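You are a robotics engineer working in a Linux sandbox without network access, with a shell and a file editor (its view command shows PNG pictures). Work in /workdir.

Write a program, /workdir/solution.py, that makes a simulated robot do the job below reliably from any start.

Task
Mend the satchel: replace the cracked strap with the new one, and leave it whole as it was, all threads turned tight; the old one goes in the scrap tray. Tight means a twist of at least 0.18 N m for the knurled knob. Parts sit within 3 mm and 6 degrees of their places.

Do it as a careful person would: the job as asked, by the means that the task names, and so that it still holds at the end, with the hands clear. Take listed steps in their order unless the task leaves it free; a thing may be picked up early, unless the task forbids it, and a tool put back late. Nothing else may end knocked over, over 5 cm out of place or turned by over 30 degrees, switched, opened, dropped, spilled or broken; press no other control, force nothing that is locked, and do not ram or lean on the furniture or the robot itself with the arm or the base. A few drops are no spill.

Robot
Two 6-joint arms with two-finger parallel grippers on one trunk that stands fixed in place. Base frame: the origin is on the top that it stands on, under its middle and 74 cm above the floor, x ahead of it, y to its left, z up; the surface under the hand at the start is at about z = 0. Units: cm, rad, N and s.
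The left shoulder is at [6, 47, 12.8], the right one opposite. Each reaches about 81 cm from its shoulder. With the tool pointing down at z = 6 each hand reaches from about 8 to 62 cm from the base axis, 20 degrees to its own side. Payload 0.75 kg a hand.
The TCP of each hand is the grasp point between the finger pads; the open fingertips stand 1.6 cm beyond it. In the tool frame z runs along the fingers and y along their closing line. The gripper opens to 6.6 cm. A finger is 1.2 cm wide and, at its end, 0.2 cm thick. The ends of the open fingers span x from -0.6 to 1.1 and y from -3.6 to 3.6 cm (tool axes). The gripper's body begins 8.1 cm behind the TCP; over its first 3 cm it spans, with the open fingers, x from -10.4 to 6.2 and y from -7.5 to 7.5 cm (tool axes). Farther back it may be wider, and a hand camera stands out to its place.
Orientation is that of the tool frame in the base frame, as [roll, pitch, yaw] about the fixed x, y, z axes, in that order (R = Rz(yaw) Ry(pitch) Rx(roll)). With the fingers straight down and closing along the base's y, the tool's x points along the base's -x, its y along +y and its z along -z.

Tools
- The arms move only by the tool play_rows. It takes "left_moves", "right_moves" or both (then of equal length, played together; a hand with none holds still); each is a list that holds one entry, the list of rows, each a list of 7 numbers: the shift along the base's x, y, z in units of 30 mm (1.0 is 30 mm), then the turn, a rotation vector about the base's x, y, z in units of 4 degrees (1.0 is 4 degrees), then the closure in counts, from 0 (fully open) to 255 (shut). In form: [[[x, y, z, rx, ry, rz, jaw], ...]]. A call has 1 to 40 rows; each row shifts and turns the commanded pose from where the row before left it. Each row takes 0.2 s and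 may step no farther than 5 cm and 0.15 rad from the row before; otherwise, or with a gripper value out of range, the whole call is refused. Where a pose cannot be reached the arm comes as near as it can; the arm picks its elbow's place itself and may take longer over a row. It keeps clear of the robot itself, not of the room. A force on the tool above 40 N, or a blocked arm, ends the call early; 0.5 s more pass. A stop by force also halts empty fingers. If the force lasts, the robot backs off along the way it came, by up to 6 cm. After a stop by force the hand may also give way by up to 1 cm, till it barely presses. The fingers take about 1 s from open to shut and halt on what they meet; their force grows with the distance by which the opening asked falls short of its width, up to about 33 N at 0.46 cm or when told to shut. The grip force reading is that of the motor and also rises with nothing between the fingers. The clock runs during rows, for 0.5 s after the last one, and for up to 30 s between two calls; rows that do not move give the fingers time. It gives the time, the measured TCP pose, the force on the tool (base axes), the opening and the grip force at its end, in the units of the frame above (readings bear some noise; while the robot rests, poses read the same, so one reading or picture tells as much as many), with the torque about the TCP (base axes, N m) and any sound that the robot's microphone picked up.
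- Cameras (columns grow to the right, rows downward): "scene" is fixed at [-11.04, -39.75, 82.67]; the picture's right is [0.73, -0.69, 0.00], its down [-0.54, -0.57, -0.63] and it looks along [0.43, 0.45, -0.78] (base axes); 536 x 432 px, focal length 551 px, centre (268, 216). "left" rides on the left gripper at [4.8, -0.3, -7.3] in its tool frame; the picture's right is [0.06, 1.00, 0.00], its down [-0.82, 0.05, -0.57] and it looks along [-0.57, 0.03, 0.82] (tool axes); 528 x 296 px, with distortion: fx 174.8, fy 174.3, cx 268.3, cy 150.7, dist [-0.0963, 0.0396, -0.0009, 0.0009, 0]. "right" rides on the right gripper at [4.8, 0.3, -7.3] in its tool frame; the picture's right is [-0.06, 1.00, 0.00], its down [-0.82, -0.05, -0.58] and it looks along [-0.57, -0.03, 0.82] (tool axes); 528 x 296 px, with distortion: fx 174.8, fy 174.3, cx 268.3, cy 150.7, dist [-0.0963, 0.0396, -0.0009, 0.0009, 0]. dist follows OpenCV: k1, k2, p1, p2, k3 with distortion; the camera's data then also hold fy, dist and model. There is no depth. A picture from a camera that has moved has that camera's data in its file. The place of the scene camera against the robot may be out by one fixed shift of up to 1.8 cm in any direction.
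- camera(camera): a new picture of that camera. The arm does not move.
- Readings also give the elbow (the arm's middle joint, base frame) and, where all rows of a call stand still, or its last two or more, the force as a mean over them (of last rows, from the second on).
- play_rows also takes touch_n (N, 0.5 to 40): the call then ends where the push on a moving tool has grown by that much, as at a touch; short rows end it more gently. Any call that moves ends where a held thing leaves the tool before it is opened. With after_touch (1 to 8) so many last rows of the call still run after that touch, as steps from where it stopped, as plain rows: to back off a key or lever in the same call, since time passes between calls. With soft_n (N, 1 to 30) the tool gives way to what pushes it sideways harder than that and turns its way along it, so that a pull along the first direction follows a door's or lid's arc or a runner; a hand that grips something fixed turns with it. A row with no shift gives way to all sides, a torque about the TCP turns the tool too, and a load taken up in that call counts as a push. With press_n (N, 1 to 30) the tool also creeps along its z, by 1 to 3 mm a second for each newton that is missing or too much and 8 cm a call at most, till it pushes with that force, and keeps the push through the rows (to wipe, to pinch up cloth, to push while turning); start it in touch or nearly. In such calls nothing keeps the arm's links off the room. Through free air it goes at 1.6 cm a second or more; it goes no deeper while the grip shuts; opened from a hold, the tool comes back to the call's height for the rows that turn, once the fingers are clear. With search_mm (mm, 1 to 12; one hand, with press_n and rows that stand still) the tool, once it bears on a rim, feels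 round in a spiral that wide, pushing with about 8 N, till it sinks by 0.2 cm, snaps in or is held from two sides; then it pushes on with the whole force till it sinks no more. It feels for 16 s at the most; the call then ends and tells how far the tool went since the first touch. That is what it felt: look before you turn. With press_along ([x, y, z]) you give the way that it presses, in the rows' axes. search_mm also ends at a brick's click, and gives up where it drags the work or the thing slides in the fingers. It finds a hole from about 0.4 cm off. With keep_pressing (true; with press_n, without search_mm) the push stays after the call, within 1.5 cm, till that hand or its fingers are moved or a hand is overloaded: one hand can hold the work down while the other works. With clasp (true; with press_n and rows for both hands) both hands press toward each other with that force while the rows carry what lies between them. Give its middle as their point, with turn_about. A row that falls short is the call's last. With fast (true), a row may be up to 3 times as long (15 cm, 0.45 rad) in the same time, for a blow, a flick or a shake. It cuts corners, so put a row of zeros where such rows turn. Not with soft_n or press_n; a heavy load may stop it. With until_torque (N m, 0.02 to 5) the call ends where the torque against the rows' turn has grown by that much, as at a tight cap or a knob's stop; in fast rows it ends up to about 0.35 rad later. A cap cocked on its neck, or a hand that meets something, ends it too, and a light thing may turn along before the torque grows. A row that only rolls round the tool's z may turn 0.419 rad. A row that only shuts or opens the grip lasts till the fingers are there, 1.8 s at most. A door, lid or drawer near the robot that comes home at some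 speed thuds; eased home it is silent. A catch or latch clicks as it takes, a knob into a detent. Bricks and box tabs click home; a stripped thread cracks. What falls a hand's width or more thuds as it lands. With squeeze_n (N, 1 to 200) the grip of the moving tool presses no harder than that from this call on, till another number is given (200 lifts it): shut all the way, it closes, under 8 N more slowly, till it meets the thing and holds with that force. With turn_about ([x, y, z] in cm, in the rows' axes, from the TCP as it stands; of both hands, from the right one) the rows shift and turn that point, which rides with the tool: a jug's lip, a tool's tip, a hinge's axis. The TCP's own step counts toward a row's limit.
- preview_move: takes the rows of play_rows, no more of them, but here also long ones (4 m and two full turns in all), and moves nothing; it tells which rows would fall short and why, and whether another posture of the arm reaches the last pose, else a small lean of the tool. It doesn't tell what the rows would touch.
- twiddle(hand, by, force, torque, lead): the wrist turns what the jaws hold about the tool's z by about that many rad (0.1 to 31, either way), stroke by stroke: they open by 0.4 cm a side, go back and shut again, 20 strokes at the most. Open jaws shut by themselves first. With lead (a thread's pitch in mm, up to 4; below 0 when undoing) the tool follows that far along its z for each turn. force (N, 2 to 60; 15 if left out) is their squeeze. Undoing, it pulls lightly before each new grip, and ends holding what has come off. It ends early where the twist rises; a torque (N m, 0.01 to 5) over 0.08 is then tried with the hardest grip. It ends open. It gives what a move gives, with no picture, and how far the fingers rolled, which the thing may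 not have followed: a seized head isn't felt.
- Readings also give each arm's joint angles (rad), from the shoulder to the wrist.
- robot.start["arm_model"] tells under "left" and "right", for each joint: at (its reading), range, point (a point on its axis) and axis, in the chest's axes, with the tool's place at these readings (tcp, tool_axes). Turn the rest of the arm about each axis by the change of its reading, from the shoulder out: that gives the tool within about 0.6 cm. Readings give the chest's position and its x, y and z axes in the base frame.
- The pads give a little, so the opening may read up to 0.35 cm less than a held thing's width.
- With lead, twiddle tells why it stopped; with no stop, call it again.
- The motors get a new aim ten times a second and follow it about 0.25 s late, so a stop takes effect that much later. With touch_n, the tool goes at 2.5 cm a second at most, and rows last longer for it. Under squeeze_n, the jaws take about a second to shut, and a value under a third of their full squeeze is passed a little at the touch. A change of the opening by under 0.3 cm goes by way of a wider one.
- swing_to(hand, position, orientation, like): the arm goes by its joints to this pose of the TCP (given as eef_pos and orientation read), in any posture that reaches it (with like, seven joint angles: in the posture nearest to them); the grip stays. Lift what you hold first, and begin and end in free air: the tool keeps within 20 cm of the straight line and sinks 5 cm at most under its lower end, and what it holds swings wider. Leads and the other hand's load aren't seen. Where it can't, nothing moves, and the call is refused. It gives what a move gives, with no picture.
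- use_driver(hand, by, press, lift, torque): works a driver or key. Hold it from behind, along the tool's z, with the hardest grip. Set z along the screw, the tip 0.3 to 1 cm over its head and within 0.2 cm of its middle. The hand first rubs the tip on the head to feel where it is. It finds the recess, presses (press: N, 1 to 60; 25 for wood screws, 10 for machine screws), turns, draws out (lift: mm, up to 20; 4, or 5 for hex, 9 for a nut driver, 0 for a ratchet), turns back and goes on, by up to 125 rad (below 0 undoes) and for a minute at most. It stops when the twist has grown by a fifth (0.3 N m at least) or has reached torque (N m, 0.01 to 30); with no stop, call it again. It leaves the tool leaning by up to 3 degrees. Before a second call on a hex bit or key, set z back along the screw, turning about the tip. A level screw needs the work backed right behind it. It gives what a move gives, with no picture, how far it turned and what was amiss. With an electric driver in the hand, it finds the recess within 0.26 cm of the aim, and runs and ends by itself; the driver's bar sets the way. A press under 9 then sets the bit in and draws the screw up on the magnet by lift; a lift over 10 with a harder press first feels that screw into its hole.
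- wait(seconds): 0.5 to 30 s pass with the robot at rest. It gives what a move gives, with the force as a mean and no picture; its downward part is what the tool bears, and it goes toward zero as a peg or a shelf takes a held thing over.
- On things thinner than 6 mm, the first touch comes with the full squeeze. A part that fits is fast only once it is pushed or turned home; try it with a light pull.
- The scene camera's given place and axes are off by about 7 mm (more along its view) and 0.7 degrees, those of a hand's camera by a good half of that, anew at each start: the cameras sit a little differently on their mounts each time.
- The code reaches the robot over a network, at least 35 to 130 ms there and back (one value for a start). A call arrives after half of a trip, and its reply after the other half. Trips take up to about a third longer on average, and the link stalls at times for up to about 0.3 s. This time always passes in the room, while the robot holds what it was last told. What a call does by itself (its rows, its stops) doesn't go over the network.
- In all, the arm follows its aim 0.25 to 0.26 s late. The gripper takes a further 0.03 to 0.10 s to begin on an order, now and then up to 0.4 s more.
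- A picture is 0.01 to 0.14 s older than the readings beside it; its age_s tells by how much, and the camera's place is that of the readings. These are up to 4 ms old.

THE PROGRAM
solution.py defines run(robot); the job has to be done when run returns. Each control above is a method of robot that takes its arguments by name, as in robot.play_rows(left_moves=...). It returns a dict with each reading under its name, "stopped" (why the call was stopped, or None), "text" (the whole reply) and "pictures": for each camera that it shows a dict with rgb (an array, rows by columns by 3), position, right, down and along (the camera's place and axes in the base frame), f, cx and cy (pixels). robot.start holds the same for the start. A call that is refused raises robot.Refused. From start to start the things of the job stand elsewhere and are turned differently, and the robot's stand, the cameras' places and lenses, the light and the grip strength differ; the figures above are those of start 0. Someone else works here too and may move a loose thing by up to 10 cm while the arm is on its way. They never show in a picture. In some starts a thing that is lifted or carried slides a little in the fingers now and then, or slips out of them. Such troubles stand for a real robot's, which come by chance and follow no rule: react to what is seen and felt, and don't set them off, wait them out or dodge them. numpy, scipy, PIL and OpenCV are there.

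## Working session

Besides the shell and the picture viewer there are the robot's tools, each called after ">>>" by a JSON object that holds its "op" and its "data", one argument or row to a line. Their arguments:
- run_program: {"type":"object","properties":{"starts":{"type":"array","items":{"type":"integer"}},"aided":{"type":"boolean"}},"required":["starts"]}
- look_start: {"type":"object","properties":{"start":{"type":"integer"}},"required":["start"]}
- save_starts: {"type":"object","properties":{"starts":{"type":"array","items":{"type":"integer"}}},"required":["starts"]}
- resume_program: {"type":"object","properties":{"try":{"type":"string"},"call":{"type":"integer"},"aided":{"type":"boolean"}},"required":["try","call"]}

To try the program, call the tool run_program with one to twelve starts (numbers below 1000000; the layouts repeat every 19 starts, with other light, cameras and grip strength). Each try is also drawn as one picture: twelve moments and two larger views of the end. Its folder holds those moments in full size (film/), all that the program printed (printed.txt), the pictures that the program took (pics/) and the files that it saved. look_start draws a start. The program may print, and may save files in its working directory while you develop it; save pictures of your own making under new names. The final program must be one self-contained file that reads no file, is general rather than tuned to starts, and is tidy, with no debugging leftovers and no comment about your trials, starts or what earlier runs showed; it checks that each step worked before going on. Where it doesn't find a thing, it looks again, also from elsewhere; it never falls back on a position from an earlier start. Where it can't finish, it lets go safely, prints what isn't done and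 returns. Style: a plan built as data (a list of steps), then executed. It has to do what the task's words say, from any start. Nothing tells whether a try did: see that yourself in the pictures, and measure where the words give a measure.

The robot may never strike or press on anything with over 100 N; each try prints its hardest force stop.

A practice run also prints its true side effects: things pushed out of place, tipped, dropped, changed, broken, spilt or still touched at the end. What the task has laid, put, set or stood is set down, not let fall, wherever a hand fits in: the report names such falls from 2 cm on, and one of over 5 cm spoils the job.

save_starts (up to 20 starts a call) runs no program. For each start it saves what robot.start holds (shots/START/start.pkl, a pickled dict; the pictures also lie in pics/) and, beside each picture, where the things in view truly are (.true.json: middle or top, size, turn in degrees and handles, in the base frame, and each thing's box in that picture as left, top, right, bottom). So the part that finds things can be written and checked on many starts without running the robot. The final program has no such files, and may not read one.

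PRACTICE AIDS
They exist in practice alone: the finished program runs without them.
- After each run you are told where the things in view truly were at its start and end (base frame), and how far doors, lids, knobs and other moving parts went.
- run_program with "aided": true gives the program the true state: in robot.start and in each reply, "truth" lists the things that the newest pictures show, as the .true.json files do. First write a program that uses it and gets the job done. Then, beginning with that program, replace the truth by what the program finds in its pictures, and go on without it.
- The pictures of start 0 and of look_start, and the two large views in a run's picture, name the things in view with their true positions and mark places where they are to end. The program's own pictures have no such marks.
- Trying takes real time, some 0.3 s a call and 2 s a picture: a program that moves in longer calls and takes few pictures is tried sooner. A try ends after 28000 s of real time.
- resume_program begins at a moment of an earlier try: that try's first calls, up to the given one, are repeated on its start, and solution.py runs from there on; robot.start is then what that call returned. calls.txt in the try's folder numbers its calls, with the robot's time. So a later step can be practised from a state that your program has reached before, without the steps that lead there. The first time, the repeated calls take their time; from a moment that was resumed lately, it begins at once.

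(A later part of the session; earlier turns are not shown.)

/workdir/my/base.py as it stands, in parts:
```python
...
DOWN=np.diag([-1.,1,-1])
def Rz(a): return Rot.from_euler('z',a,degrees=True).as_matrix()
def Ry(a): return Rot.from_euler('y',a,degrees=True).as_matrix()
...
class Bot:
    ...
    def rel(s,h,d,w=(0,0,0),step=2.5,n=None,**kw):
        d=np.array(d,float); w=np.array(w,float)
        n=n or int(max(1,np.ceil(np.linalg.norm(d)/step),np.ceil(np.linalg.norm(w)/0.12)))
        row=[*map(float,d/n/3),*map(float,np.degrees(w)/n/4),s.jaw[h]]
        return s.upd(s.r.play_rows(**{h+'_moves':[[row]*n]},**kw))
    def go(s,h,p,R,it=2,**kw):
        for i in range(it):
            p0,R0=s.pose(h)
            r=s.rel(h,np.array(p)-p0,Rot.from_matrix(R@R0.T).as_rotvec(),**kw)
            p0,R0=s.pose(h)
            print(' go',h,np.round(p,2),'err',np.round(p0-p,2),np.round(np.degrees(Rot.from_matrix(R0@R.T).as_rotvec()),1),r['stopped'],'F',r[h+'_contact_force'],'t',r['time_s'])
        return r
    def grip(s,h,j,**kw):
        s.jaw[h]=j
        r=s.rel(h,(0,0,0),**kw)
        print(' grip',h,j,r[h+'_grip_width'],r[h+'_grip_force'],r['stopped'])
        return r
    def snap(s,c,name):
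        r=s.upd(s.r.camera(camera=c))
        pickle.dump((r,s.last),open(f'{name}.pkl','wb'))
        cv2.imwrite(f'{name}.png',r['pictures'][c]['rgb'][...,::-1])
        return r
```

>>> {"op": "run_program", "data": {
  "starts": [0],
  "aided": true
}}

```text
start 0: the program ran to its end; ended at 32 s after 36 calls; force stops 0; side effects: none; picture: runs/003_start0/film.png
truly, at the start (base frame, cm): leather satchel middle [35.8, -0.3, 3.6], turned -89.0 degrees; new strap middle [19.0, -7.1, 0.6], turned -171.0 degrees; knurled knob middle [32.8, -0.3, 7.2], turned -89.0 degrees; cracked strap middle [30.2, -0.4, 6.6], turned -89.0 degrees; scrap tray top [29.6, 22.6, 0.4], turned -107.0 degrees; scrap tray middle [29.6, 22.6, 1.3], turned -107.0 degrees; strap rest middle [31.0, -28.0, 0.9], turned -90.0 degrees; leaflet middle [59.7, -7.9, 13.3], turned -90.0 degrees
truly, at the end (base frame, cm): leather satchel middle [35.8, -0.3, 3.6], turned -89.0 degrees; new strap middle [19.0, -7.1, 0.6], turned -171.0 degrees; knurled knob middle [32.8, -0.3, 7.2], turned -89.0 degrees; cracked strap middle [30.2, -0.4, 6.6], turned -89.0 degrees; scrap tray top [29.6, 22.6, 0.4], turned -107.0 degrees; strap rest middle [31.0, -28.0, 0.9], turned -90.0 degrees; scrap tray middle [29.6, 22.6, 1.3], turned -107.0 degrees; leaflet middle [59.7, -7.9, 13.3], turned -90.0 degrees; leaflet middle [34.9, 65.5, 13.3], turned -90.0 degrees
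0, 1.0]]
 go right [ 40 -16  24] err [-0.15  0.28 -0.39] [-0.4  1.1  0.4] None F [1.5, 2.8, 1.2] t 3.5
 go right [ 40 -16  24] err [-0.02 -0.1  -0.04] [-0.3 -0.3  0.4] None F [2.3, 2.7, 0.7] t 4.3
dict_keys(['stopped', 'text', 'taken', 'truth', 'pictures'])
taken
 go right [ 44 -19  22] err [-0.12 -0.38  1.03] [ 1.  -0.7 -0.6] None F [-0.9, 0.3, -0.1] t 5.6
 go right [ 44 -19  22] err [ 0.18 -0.14 -0.02] [ 0.3 -0.2 -0.2] None F [0.0, -0.9, 1.0] t 6.4
 go right [44 -8 22] err [ 0.07  0.04 -0.8 ] [-0.6  0.7  0.6] None F [-1.8, -2.9, -1.7] t 8.1
 go right [44 -8 22] err [ 0.22 -0.03 -0.25] [-0.7  0.2 -0.2] None F [0.2, 0.4, 0.5] t 8.8
 go right [44  4 22] err [-0.02 -5.78  0.12] [ 0.1 -0.4 -0.3] None F [-1.2, -2.9, -1.0] t 10.3
 go right [44  4 22] err [ 0.02 -5.71  0.12] [ 0.2 -0.5 -0.4] None F [-0.9, -1.3, -0.6] t 11.1
 go right [32.8 -0.3 17.2] err [-0.05  0.1  -0.99] [-1.   0.3 -0.3] None F [2.8, 5.3, 1.1] t 13.1
 go right [32.8 -0.3 17.2] err [-0.19 -0.05 -0.32] [-0.7  0.3 -0.2] None F [1.8, 3.1, 0.3] t 13.9
 go right [32.8 -0.3 17.2] err [-0.14  0.12  0.28] [ 0.3 -0.1  0.1] None F [0.6, -1.0, -1.2] t 14.7
 go right [32.8 -0.3 11.2] err [-0.09  0.15  0.08] [ 0.6 -0.3  0.3] None F [1.8, 4.9, -0.7] t 16.0
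 go right [32.8 -0.3 11.2] err [-0.27 -0.18  0.  ] [-0.3  0.3  0.3] None F [-0.6, -0.7, -1.4] t 16.8
 go right [32.8 -0.3 11.2] err [ 0.   -0.01  0.36] [ 0.4 -0.2  0.2] None F [-0.9, -1.4, -0.5] t 17.5
 go right [27.8 -0.3 10.2] err [ 0.57 -0.06 -0.3 ] [-0.1  0.  -0.1] None F [1.9, 4.7, 0.2] t 18.8
 go right [27.8 -0.3 10.2] err [ 0.1  -0.11  0.07] [-0.1 -0.1 -0.2] None F [1.4, 4.0, 0.0] t 19.6
 go right [27.8 -0.3 10.2] err [ 0.03 -0.08  0.07] [-0.1 -0.1 -0.3] None F [1.2, 2.5, -0.2] t 20.4
 go right [19.  -7.1 16. ] err [-0.11  0.68  0.76] [ 0.5 -0.3  0.2] None F [1.6, 2.8, -0.5] t 22.0
 go right [19.  -7.1 16. ] err [-0.37 -0.12  0.07] [ 0.2 -0.2  0.1] None F [1.2, 2.8, 0.7] t 22.8
 go right [17.  -7.1  6. ] err [ 0.44 -0.49  0.76] [ 0.8 -0.4 -0.4] None F [0.7, -0.1, 0.8] t 24.5
 go right [17.  -7.1  6. ] err [-0.06 -0.44 -0.49] [-0.5  0.1  0. ] None F [-0.6, -2.3, -0.4] t 25.3
 go right [19.  -7.1 16. ] err [-0.34  0.55 -0.85] [-1.3  0.5  0. ] None F [-0.8, 1.6, -1.5] t 26.9
 go right [ 31 -28  16] err [0.15 0.17 0.79] [1.4 0.1 0.2] None F [0.4, 1.5, 0.0] t 29.5
 go right [ 31 -28   7] err [ 0.07 -0.25  0.76] [ 1.1 -0.4 -0.1] None F [-0.7, 0.3, 0.6] t 30.9
 go right [ 31 -28   7] err [-0.02 -0.14 -0.14] [-0.   0.1 -0.2] None F [-0.5, 0.1, 0.7] t 31.7
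```

```bash
cd /workdir; ls -R runs/003_start0 | head -80; head -c 3500 runs/003_start0/printed.txt; cat runs/003_start0/calls.txt | head -8
```

```text
runs/003_start0:
calls.txt
film
film.png
k10.pkl
k10.png
k4.pkl
k4.png
k5.pkl
k5.png
leaf1.pkl
leaf1.png
leaf2.pkl
leaf2.png
leaf3.pkl
leaf3.png
leaf4.pkl
leaf4.png
n1.pkl
n1.png
n2.pkl
n2.png
pics
printed.txt
rest.pkl
rest.png
solution.py

runs/003_start0/film:
00_0s.png
01_6s.png
02_6s.png
03_11s.png
04_11s.png
05_17s.png
06_17s.png
07_22s.png
08_22s.png
09_30s.png
10_30s.png
11_32s.png

runs/003_start0/pics:
000_left.json
000_left.png
000_right.json
000_right.png
000_scene.json
000_scene.png
004_right.json
004_right.png
008_right.json
008_right.png
011_right.json
011_right.png
015_right.json
015_right.png
019_right.json
019_right.png
024_right.json
024_right.png
028_right.json
028_right.png
032_right.json
032_right.png
035_right.json
035_right.png
041_right.json
041_right.png
dict_keys(['stopped', 'text', 'time_s', 'left_eef_pos', 'left_orientation', 'left_contact_force', 'left_wrist_torque', 'left_grip_width', 'left_grip_force', 'left_joint angles', 'left_elbow', 'right_eef_pos', 'right_orientation', 'right_contact_force', 'right_wrist_torque', 'right_grip_width', 'right_grip_force', 'right_joint angles', 'right_elbow', 'chest position', 'chest axes', 'truth', 'pictures', 'arm_model'])
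[{'name': 'leather satchel', 'centre': [35.8, -0.3, 3.6], 'size': [26.2, 24.2, 7.2], 'yaw': -89.0, 'tilt': 0, 'foot_top_z': [0.0, 7.2]}, {'name': 'new strap', 'centre': [19.0, -7.1, 0.6], 'size': [3.7, 12.8, 1.2], 'yaw': -171.0, 'tilt': 0, 'foot_top_z': [0.0, 1.2]}, {'name': 'knurled knob', 'centre': [32.8, -0.3, 7.2], 'size': [2.6, 2.6, 1.6], 'yaw': -89.0, 'tilt': 0, 'foot_top_z': [6.4, 8.0]}, {'name': 'cracked strap', 'centre': [30.2, -0.4, 6.6], 'size': [3.7, 12.8, 1.2], 'yaw': -89.0, 'tilt': 0, 'foot_top_z': [6.0, 7.2]}, {'name': 'scrap tray', 'top': [29.6, 22.6, 0.4], 'size': [10.4, 16.4], 'yaw': -107.0}, {'name': 'scrap tray', 'centre': [29.6, 22.6, 1.3], 'size': [11.0, 17.0, 2.5], 'yaw': -107.0, 'tilt': 0, 'foot_top_z': [0.0, 2.5]}, {'name': 'strap rest', 'centre': [31.0, -28.0, 0.9], 'size': [8.0, 15.0, 1.7], 'yaw': -90.0, 'tilt': 0, 'foot_top_z': [0.0, 1.7]}, {'name': 'leaflet', 'centre': [59.7, -7.9, 13.3], 'size': [42.0, 19.3, 26.5], 'yaw': -90.0, 'tilt': 0, 'foot_top_z': [0.0, 26.5]}]
 go left [30 30 27] err [ 0.02 -0.1   0.19] [0.1 0.2 0.1] None F [0.6, -1.2, 1.7] t 1.6
dict_keys(['stopped', 'text', 'time_s', 'left_eef_pos', 'left_orientation', 'left_contact_force', 'left_wrist_torque', 'left_grip_width', 'left_grip_force', 'left_joint angles', 'left_elbow', 'right_eef_pos', 'right_orientation', 'right_contact_force', 'right_wrist_torque', 'right_grip_width', 'right_grip_force', 'right_joint angles', 'right_elbow', "left joints allow a turn about the tool's z of", 'chest position', 'chest axes', 'truth', 'pictures'])
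time_s: 1.6
left_eef_pos: [30.02, 29.9, 27.19]
left_orientation: [3.14, -0.004, -3.14]
left_contact_force: [0.6, -1.2, 1.7]
left_wrist_torque: [0.03, 0.01, 0.05]
left_grip_width: 6.6
left_grip_force: 0.1
left_joint angles: [0.618, -0.202, 0.0, 1.646, 0.002, 1.702, 0.62]
left_elbow: [5.81, 47.1, 43.41]
right_eef_pos: [27.63, -7.99, 27.45]
right_orientation: [-3.128, -0.007, -3.135]
right_contact_force: [1.3, 1.8, 0.7]
right_wrist_torque: [-0.03, 0.0, 0.05]
right_grip_width: 6.6
right_grip_force: 0.0
right_joint angles: [1.065, 0.363, 0.0, 0.915, 0.0, 1.88, 1.056]
right_elbow: [13.91, -32.81, 38.7]
left joints allow a turn about the tool's z of: [3.665, -2.443]
chest position: [-0.0, 0.01, 12.83]
chest axes: [[1.0, 0.0, 0.0], [0.0, 1.0, 0.0], [0.0, 0.0, 1.0]]
 go right [ 40 -16  24] err [-0.15  0.28 -0.39] [-0.4  1.1  0.4] None F [1.5, 2.8, 1.2] t 3.5
 go right [ 40 -16  24] err [-0.02 -0.1  -0.04] [-0.3 -0.3  0.4] None F [2.3, 2.7, 0.7] t 4.3
dict_keys(['stopped', 'text', 'taken', 'truth', 'pictures'])
taken
 go right [ 44 -19  22] err [-0.12 -0.38  1.03] [ 1.  -0.7 -0.6] None F [-0.9, 0.3, -0.1] t 5.6
 go right [ 44 -19  22] err [ 0.18 -0.14 -0.02] [ 0.3 -0.2 -0.2] None F [0.0, -0.9, 1.0] t 6.4
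 go right [44 -8 22] err [ 0.07  0.04 -0.8 ] [-0.6  0.7  0.6] None F [-1.8, -2.9, -1.7] t 8.1
 go right [44 -8 22] err [ 0.22 -0.03 -0.25] [-0.7  0.2 -0.2] None F [0.2, 0.4, 0.5] t 8.8
 go right [44  4 22] err [-0.02 -5.78  0.12] [ 0.1 -0.4 -0.3] None F [-1.2, -2.9, -1.0] t 10.3
 go right [44  4 22] err [ 0.021 1.6 s play_rows
2 3.5 s play_rows
3 4.3 s play_rows
4 4.4 s camera
5 5.6 s play_rows
6 6.4 s play_rows
7 6.5 s camera
8 8.1 s play_rows
```

```bash
cd /workdir; cat > my/mont.py <<'E'
import sys, cv2, numpy as np
# usage: mont.py out cols scale [rot] files...
out=sys.argv[1]; cols=int(sys.argv[2]); sc=float(sys.argv[3]); fs=sys.argv[4:]
rot=False
if fs[0]=='rot': rot=True; fs=fs[1:]
ims=[]
for f in fs:
    im=cv2.imread(f)
    if rot: im=im[::-1,::-1].copy()
    im=cv2.resize(im,None,fx=sc,fy=sc,interpolation=cv2.INTER_CUBIC if sc>=1 else cv2.INTER_AREA)
    cv2.putText(im,'/'.join(f.split('/')[-3:]).replace('runs/','').replace('.png',''),(4,14),0,0.45,(0,255,0),1)
    ims.append(im)
H=max(i.shape[0] for i in ims); W=max(i.shape[1] for i in ims)
ims=[cv2.copyMakeBorder(i,0,H-i.shape[0],0,W-i.shape[1],0) for i in ims]
while len(ims)%cols: ims.append(ims[0]*0)
cv2.imwrite(out,np.vstack([np.hstack(ims[i:i+cols]) for i in range(0,len(ims),cols)]))
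E
D=runs/003_start0; python3 my/mont.py my/a.png 2 1.6 rot $D/leaf[1234].png; python3 my/mont.py my/b.png 2 1.6 $D/{k10,k4,k5,n1,n2,rest}.png
```

```text
(no output)
```

View /workdir/my/a.png

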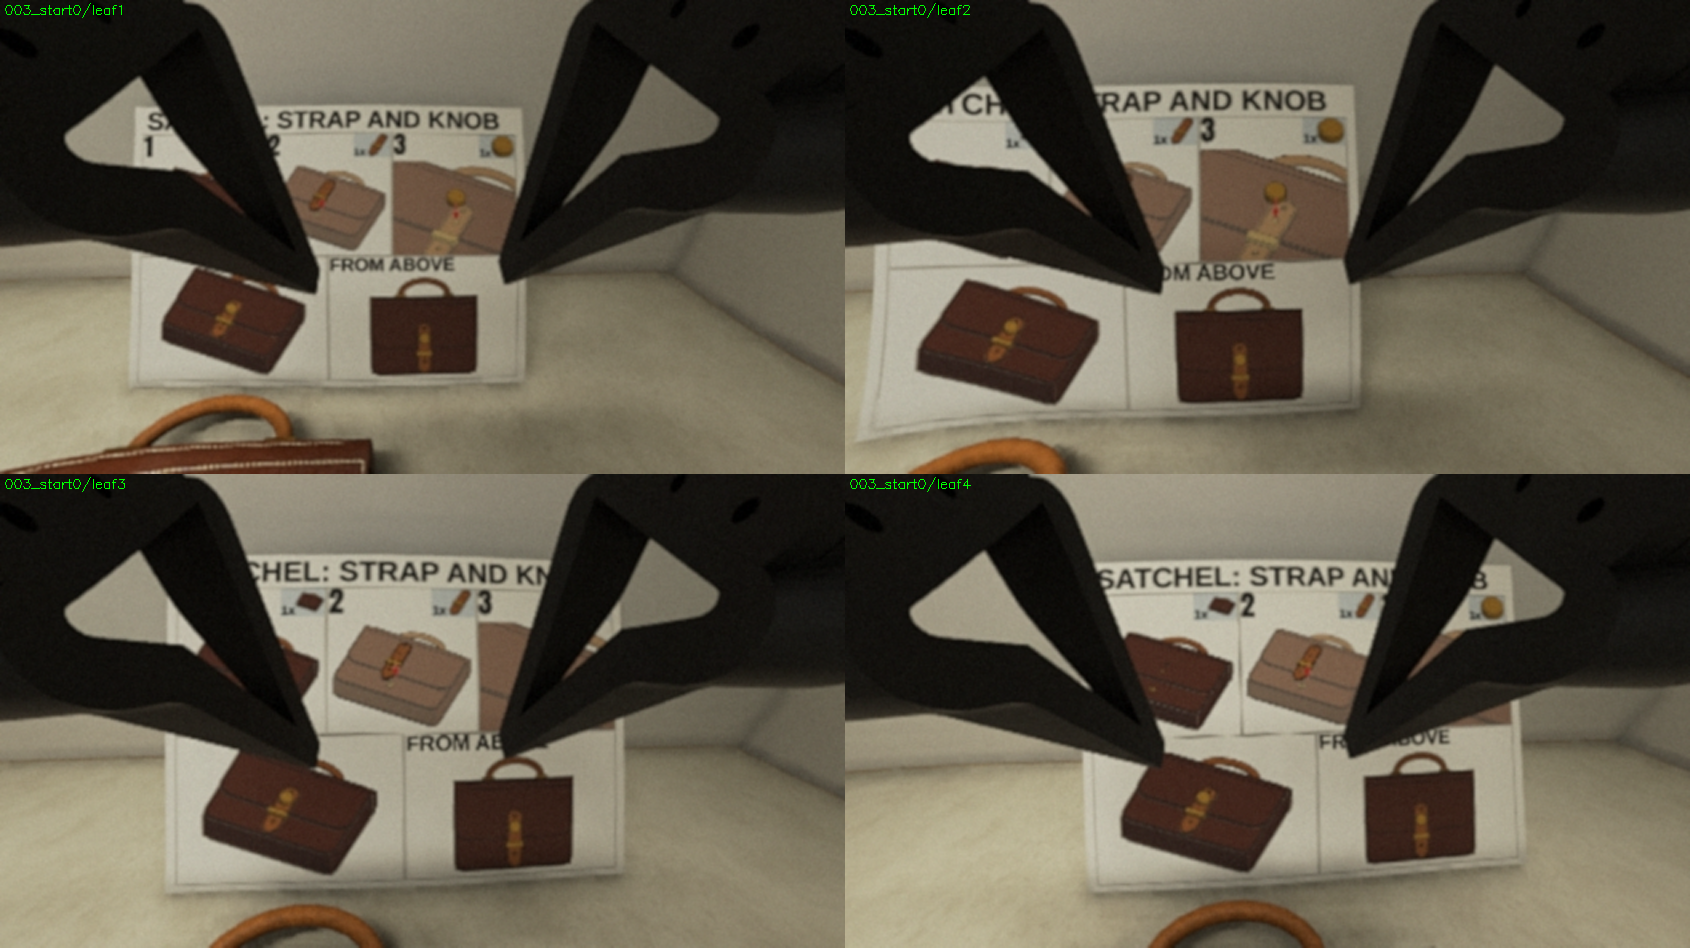

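View /workdir/my/b.png

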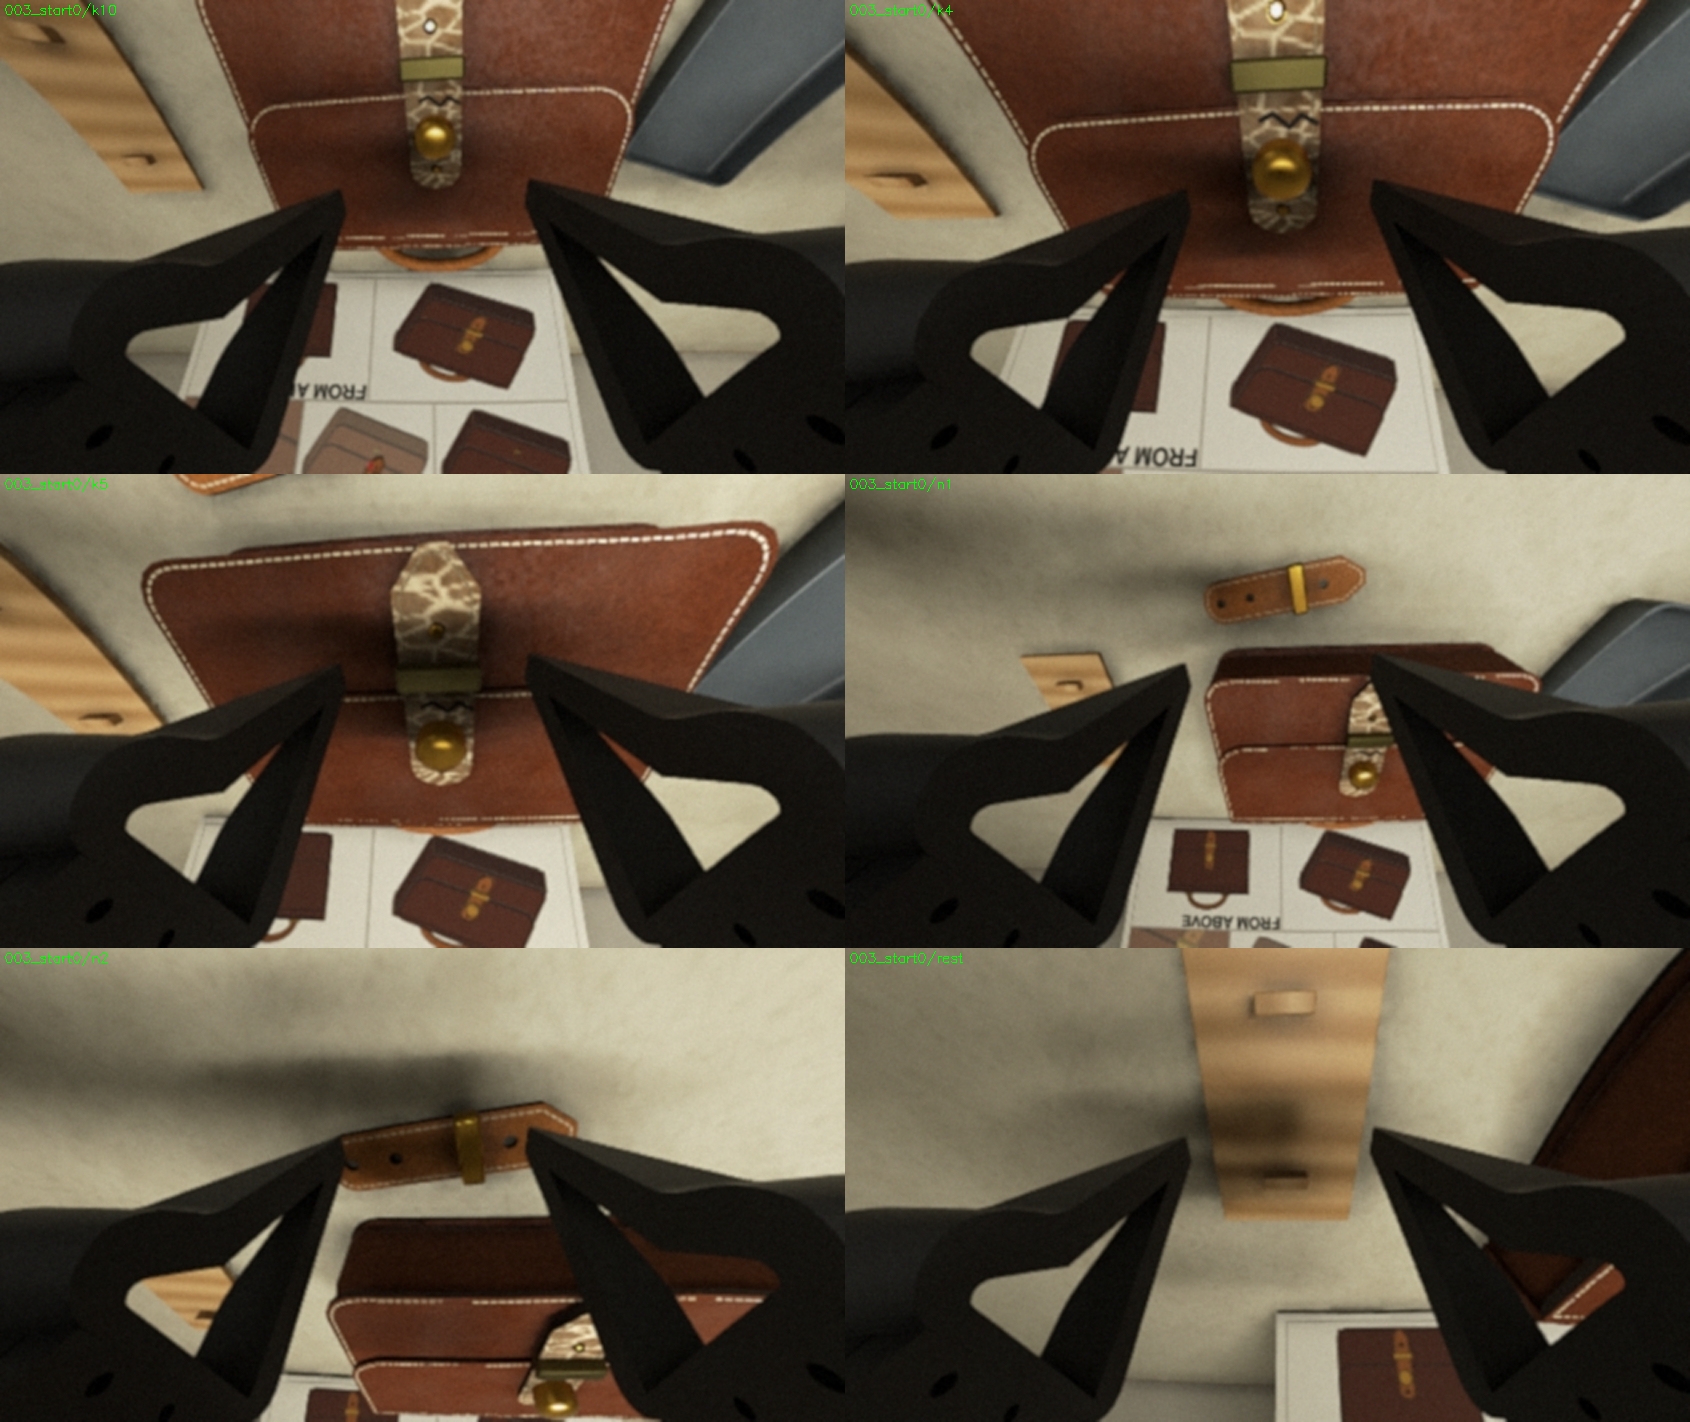

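```bash
cd /workdir; cat > my/e2.py <<'E'
def run(robot):
    b=Bot(robot)
    T=b.truth
    k=np.array(T['knurled knob']['centre'])
    r=b.go('left',[25,35,25],DOWN,it=1)
    b.go('right',k+[0,0,10],DOWN,it=2)
    b.snap('right','a0')
    # side views
    b.go('right',k+[-3,-4,4],Rz(90)@DOWN,it=3)
    b.snap('right','a1'); b.snap('scene','s1')
    b.go('right',k+[-4,-7,2],Rz(90)@Ry(-25)@DOWN,it=3)
    b.snap('right','a2')
    b.go('right',k+[-3,-4,5],Rz(90)@Ry(20)@DOWN,it=3)
    b.snap('right','a3')
    b.go('right',k+[0,0,6],DOWN,it=2)
    for j in [0,60,120,180,255]:
        b.grip('right',j); b.snap('right',f'g{j}')
    b.grip('right',0)
    b.go('right',k+[0,0,2.5],DOWN,it=3)
    b.snap('right','a4'); b.snap('scene','s4')
    r=b.rel('right',[0,0,-3],touch_n=3,step=0.3)
    print(r['text'])
    b.snap('right','a5'); b.snap('scene','s5')
E
cat my/base.py my/e2.py > solution.py
```

```text
(no output)
```

>>> {"op": "run_program", "data": {
  "starts": [5],
  "aided": true
}}

```text
start 5: the program ran to its end; ended at 32 s after 38 calls; force stops 0; side effects: none; picture: runs/004_start5/film.png
truly, at the start (base frame, cm): leather satchel middle [29.7, -1.2, 3.6], turned -86.0 degrees; new strap middle [22.3, -29.0, 1.4], turned 18.0 degrees; knurled knob middle [26.7, -1.4, 7.2], turned -86.0 degrees; cracked strap middle [24.1, -1.6, 6.6], turned -86.0 degrees; scrap tray top [20.7, 24.0, 0.4], turned -91.0 degrees; strap rest middle [29.1, -27.1, 0.9], turned -73.0 degrees; leaflet middle [53.9, -5.2, 13.3], turned -90.0 degrees; scrap tray middle [20.7, 24.0, 1.3], turned -91.0 degrees
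truly, at the end (base frame, cm): leather satchel middle [29.7, -1.2, 3.6], turned -86.0 degrees; new strap middle [22.3, -29.0, 1.4], turned 18.0 degrees; knurled knob middle [26.7, -1.4, 7.2], turned -86.0 degrees; cracked strap middle [24.1, -1.6, 6.6], turned -86.0 degrees; scrap tray top [20.7, 24.0, 0.4], turned -91.0 degrees; leaflet middle [53.9, -5.2, 13.3], turned -90.0 degrees; strap rest middle [29.1, -27.1, 0.9], turned -73.0 degrees; scrap tray middle [20.7, 24.0, 1.3], turned -91.0 degrees; leaflet middle [29.9, 65.5, 13.3], turned -90.0 degrees
 -4.9, -2.0] t 5.1
 go right [23.7 -5.4 11.2] err [ 0.09  0.21 -0.46] [-1.5  2.5 -0.7] None F [2.0, 3.7, 0.0] t 8.5
 go right [23.7 -5.4 11.2] err [-0.13  0.01  0.07] [0.3 0.2 0.4] None F [2.0, 2.8, -0.2] t 9.2
 go right [23.7 -5.4 11.2] err [ 0.04 -0.08  0.  ] [ 0.1 -0.4  0.5] None F [2.1, 3.5, 0.4] t 10.0
 go right [22.7 -8.4  9.2] err [-0.48  0.18  0.36] [-0.3  0.2 -0.1] None F [1.3, 3.0, 0.0] t 11.5
 go right [22.7 -8.4  9.2] err [-0.04  0.    0.26] [ 0.6 -0.1 -0.1] None F [1.2, 1.1, 0.5] t 12.3
 go right [22.7 -8.4  9.2] err [ 0.1  -0.09  0.21] [ 0.4 -0.5 -0.2] None F [0.5, -0.6, 0.7] t 13.1
 go right [23.7 -5.4 12.2] err [ 0.2  -0.31 -0.29] [-0.1  0.5 -0.1] None F [-1.1, -3.8, -1.1] t 15.1
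 go right [23.7 -5.4 12.2] err [0.1  0.03 0.07] [-0.1  0.  -0. ] None F [-1.7, -4.6, -1.0] t 15.8
 go right [23.7 -5.4 12.2] err [0.14 0.12 0.06] [ 0.  -0.1  0. ] None F [-0.5, -2.2, -0.3] t 16.6
 go right [26.7 -1.4 13.2] err [-0.44  0.3  -1.  ] [-2.8 -0.2  0.6] None F [1.2, 4.0, 0.5] t 20.0
 go right [26.7 -1.4 13.2] err [-0.02  0.06 -0.01] [ 0.3 -0.4 -0.5] None F [1.9, 4.6, -0.2] t 20.8
 grip right 0 6.59 0.0 None
 grip right 60 4.99 0.1 None
 grip right 120 3.5 0.0 None
 grip right 180 1.9 0.0 None
 grip right 255 0.0 25.9 None
 grip right 0 6.59 0.0 None
 go right [26.7 -1.4  9.7] err [0.   0.05 1.32] [ 1.2 -0.5 -0. ] None F [0.1, 0.2, 0.5] t 28.5
 go right [26.7 -1.4  9.7] err [-0.02  0.04 -0.02] [0.3 0.1 0. ] None F [-0.4, 0.5, 0.3] t 29.3
 go right [26.7 -1.4  9.7] err [ 0.01 -0.04 -0.15] [-0.1  0.1  0. ] None F [-0.8, -0.9, 0.7] t 30.0
time_s: 32.2
left_eef_pos: [24.96, 35.07, 25.43]
left_orientation: [-3.133, 0.002, -3.14]
left_contact_force: [0.9, 0.5, 0.0]
left_wrist_torque: [0.01, 0.02, 0.03]
left_grip_width: 6.59
left_grip_force: 0.0
left_joint angles: [0.555, -0.447, 0.0, 1.918, 0.007, 1.665, 0.557]
left_elbow: [-0.41, 50.99, 42.39]
right_eef_pos: [26.75, -1.4, 8.24]
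right_orientation: [-3.14, -0.001, 3.142]
right_contact_force: [0.3, 1.8, 0.8]
right_wrist_torque: [0.16, 0.01, -0.02]
right_grip_width: 6.59
right_grip_force: 0.1
right_joint angles: [1.143, 0.559, 0.0, 1.244, 0.002, 1.34, 1.143]
right_elbow: [14.69, -27.91, 35.11]
right joints allow a turn about the tool's z of: [1.92, -4.189]
chest position: [0.01, -0.01, 12.81]
chest axes: [[1.0, 0.0, 0.0], [0.0, 1.0, 0.0], [0.0, 0.0, 1.0]]
stopped in row 7 (right hand): the force on the tool changed by as much as was asked; the commanded pose now lies on the row's line, as far along as the tool got
```

```bash
cd /workdir; D=runs/004_start5; python3 my/mont.py my/a.png 2 1.6 $D/{a0,a1,a2,a3,a4,a5}.png; python3 my/mont.py my/b.png 3 1.1 $D/{g0,g60,g120,g180,g255,s5}.png
```

```text
(no output)
```

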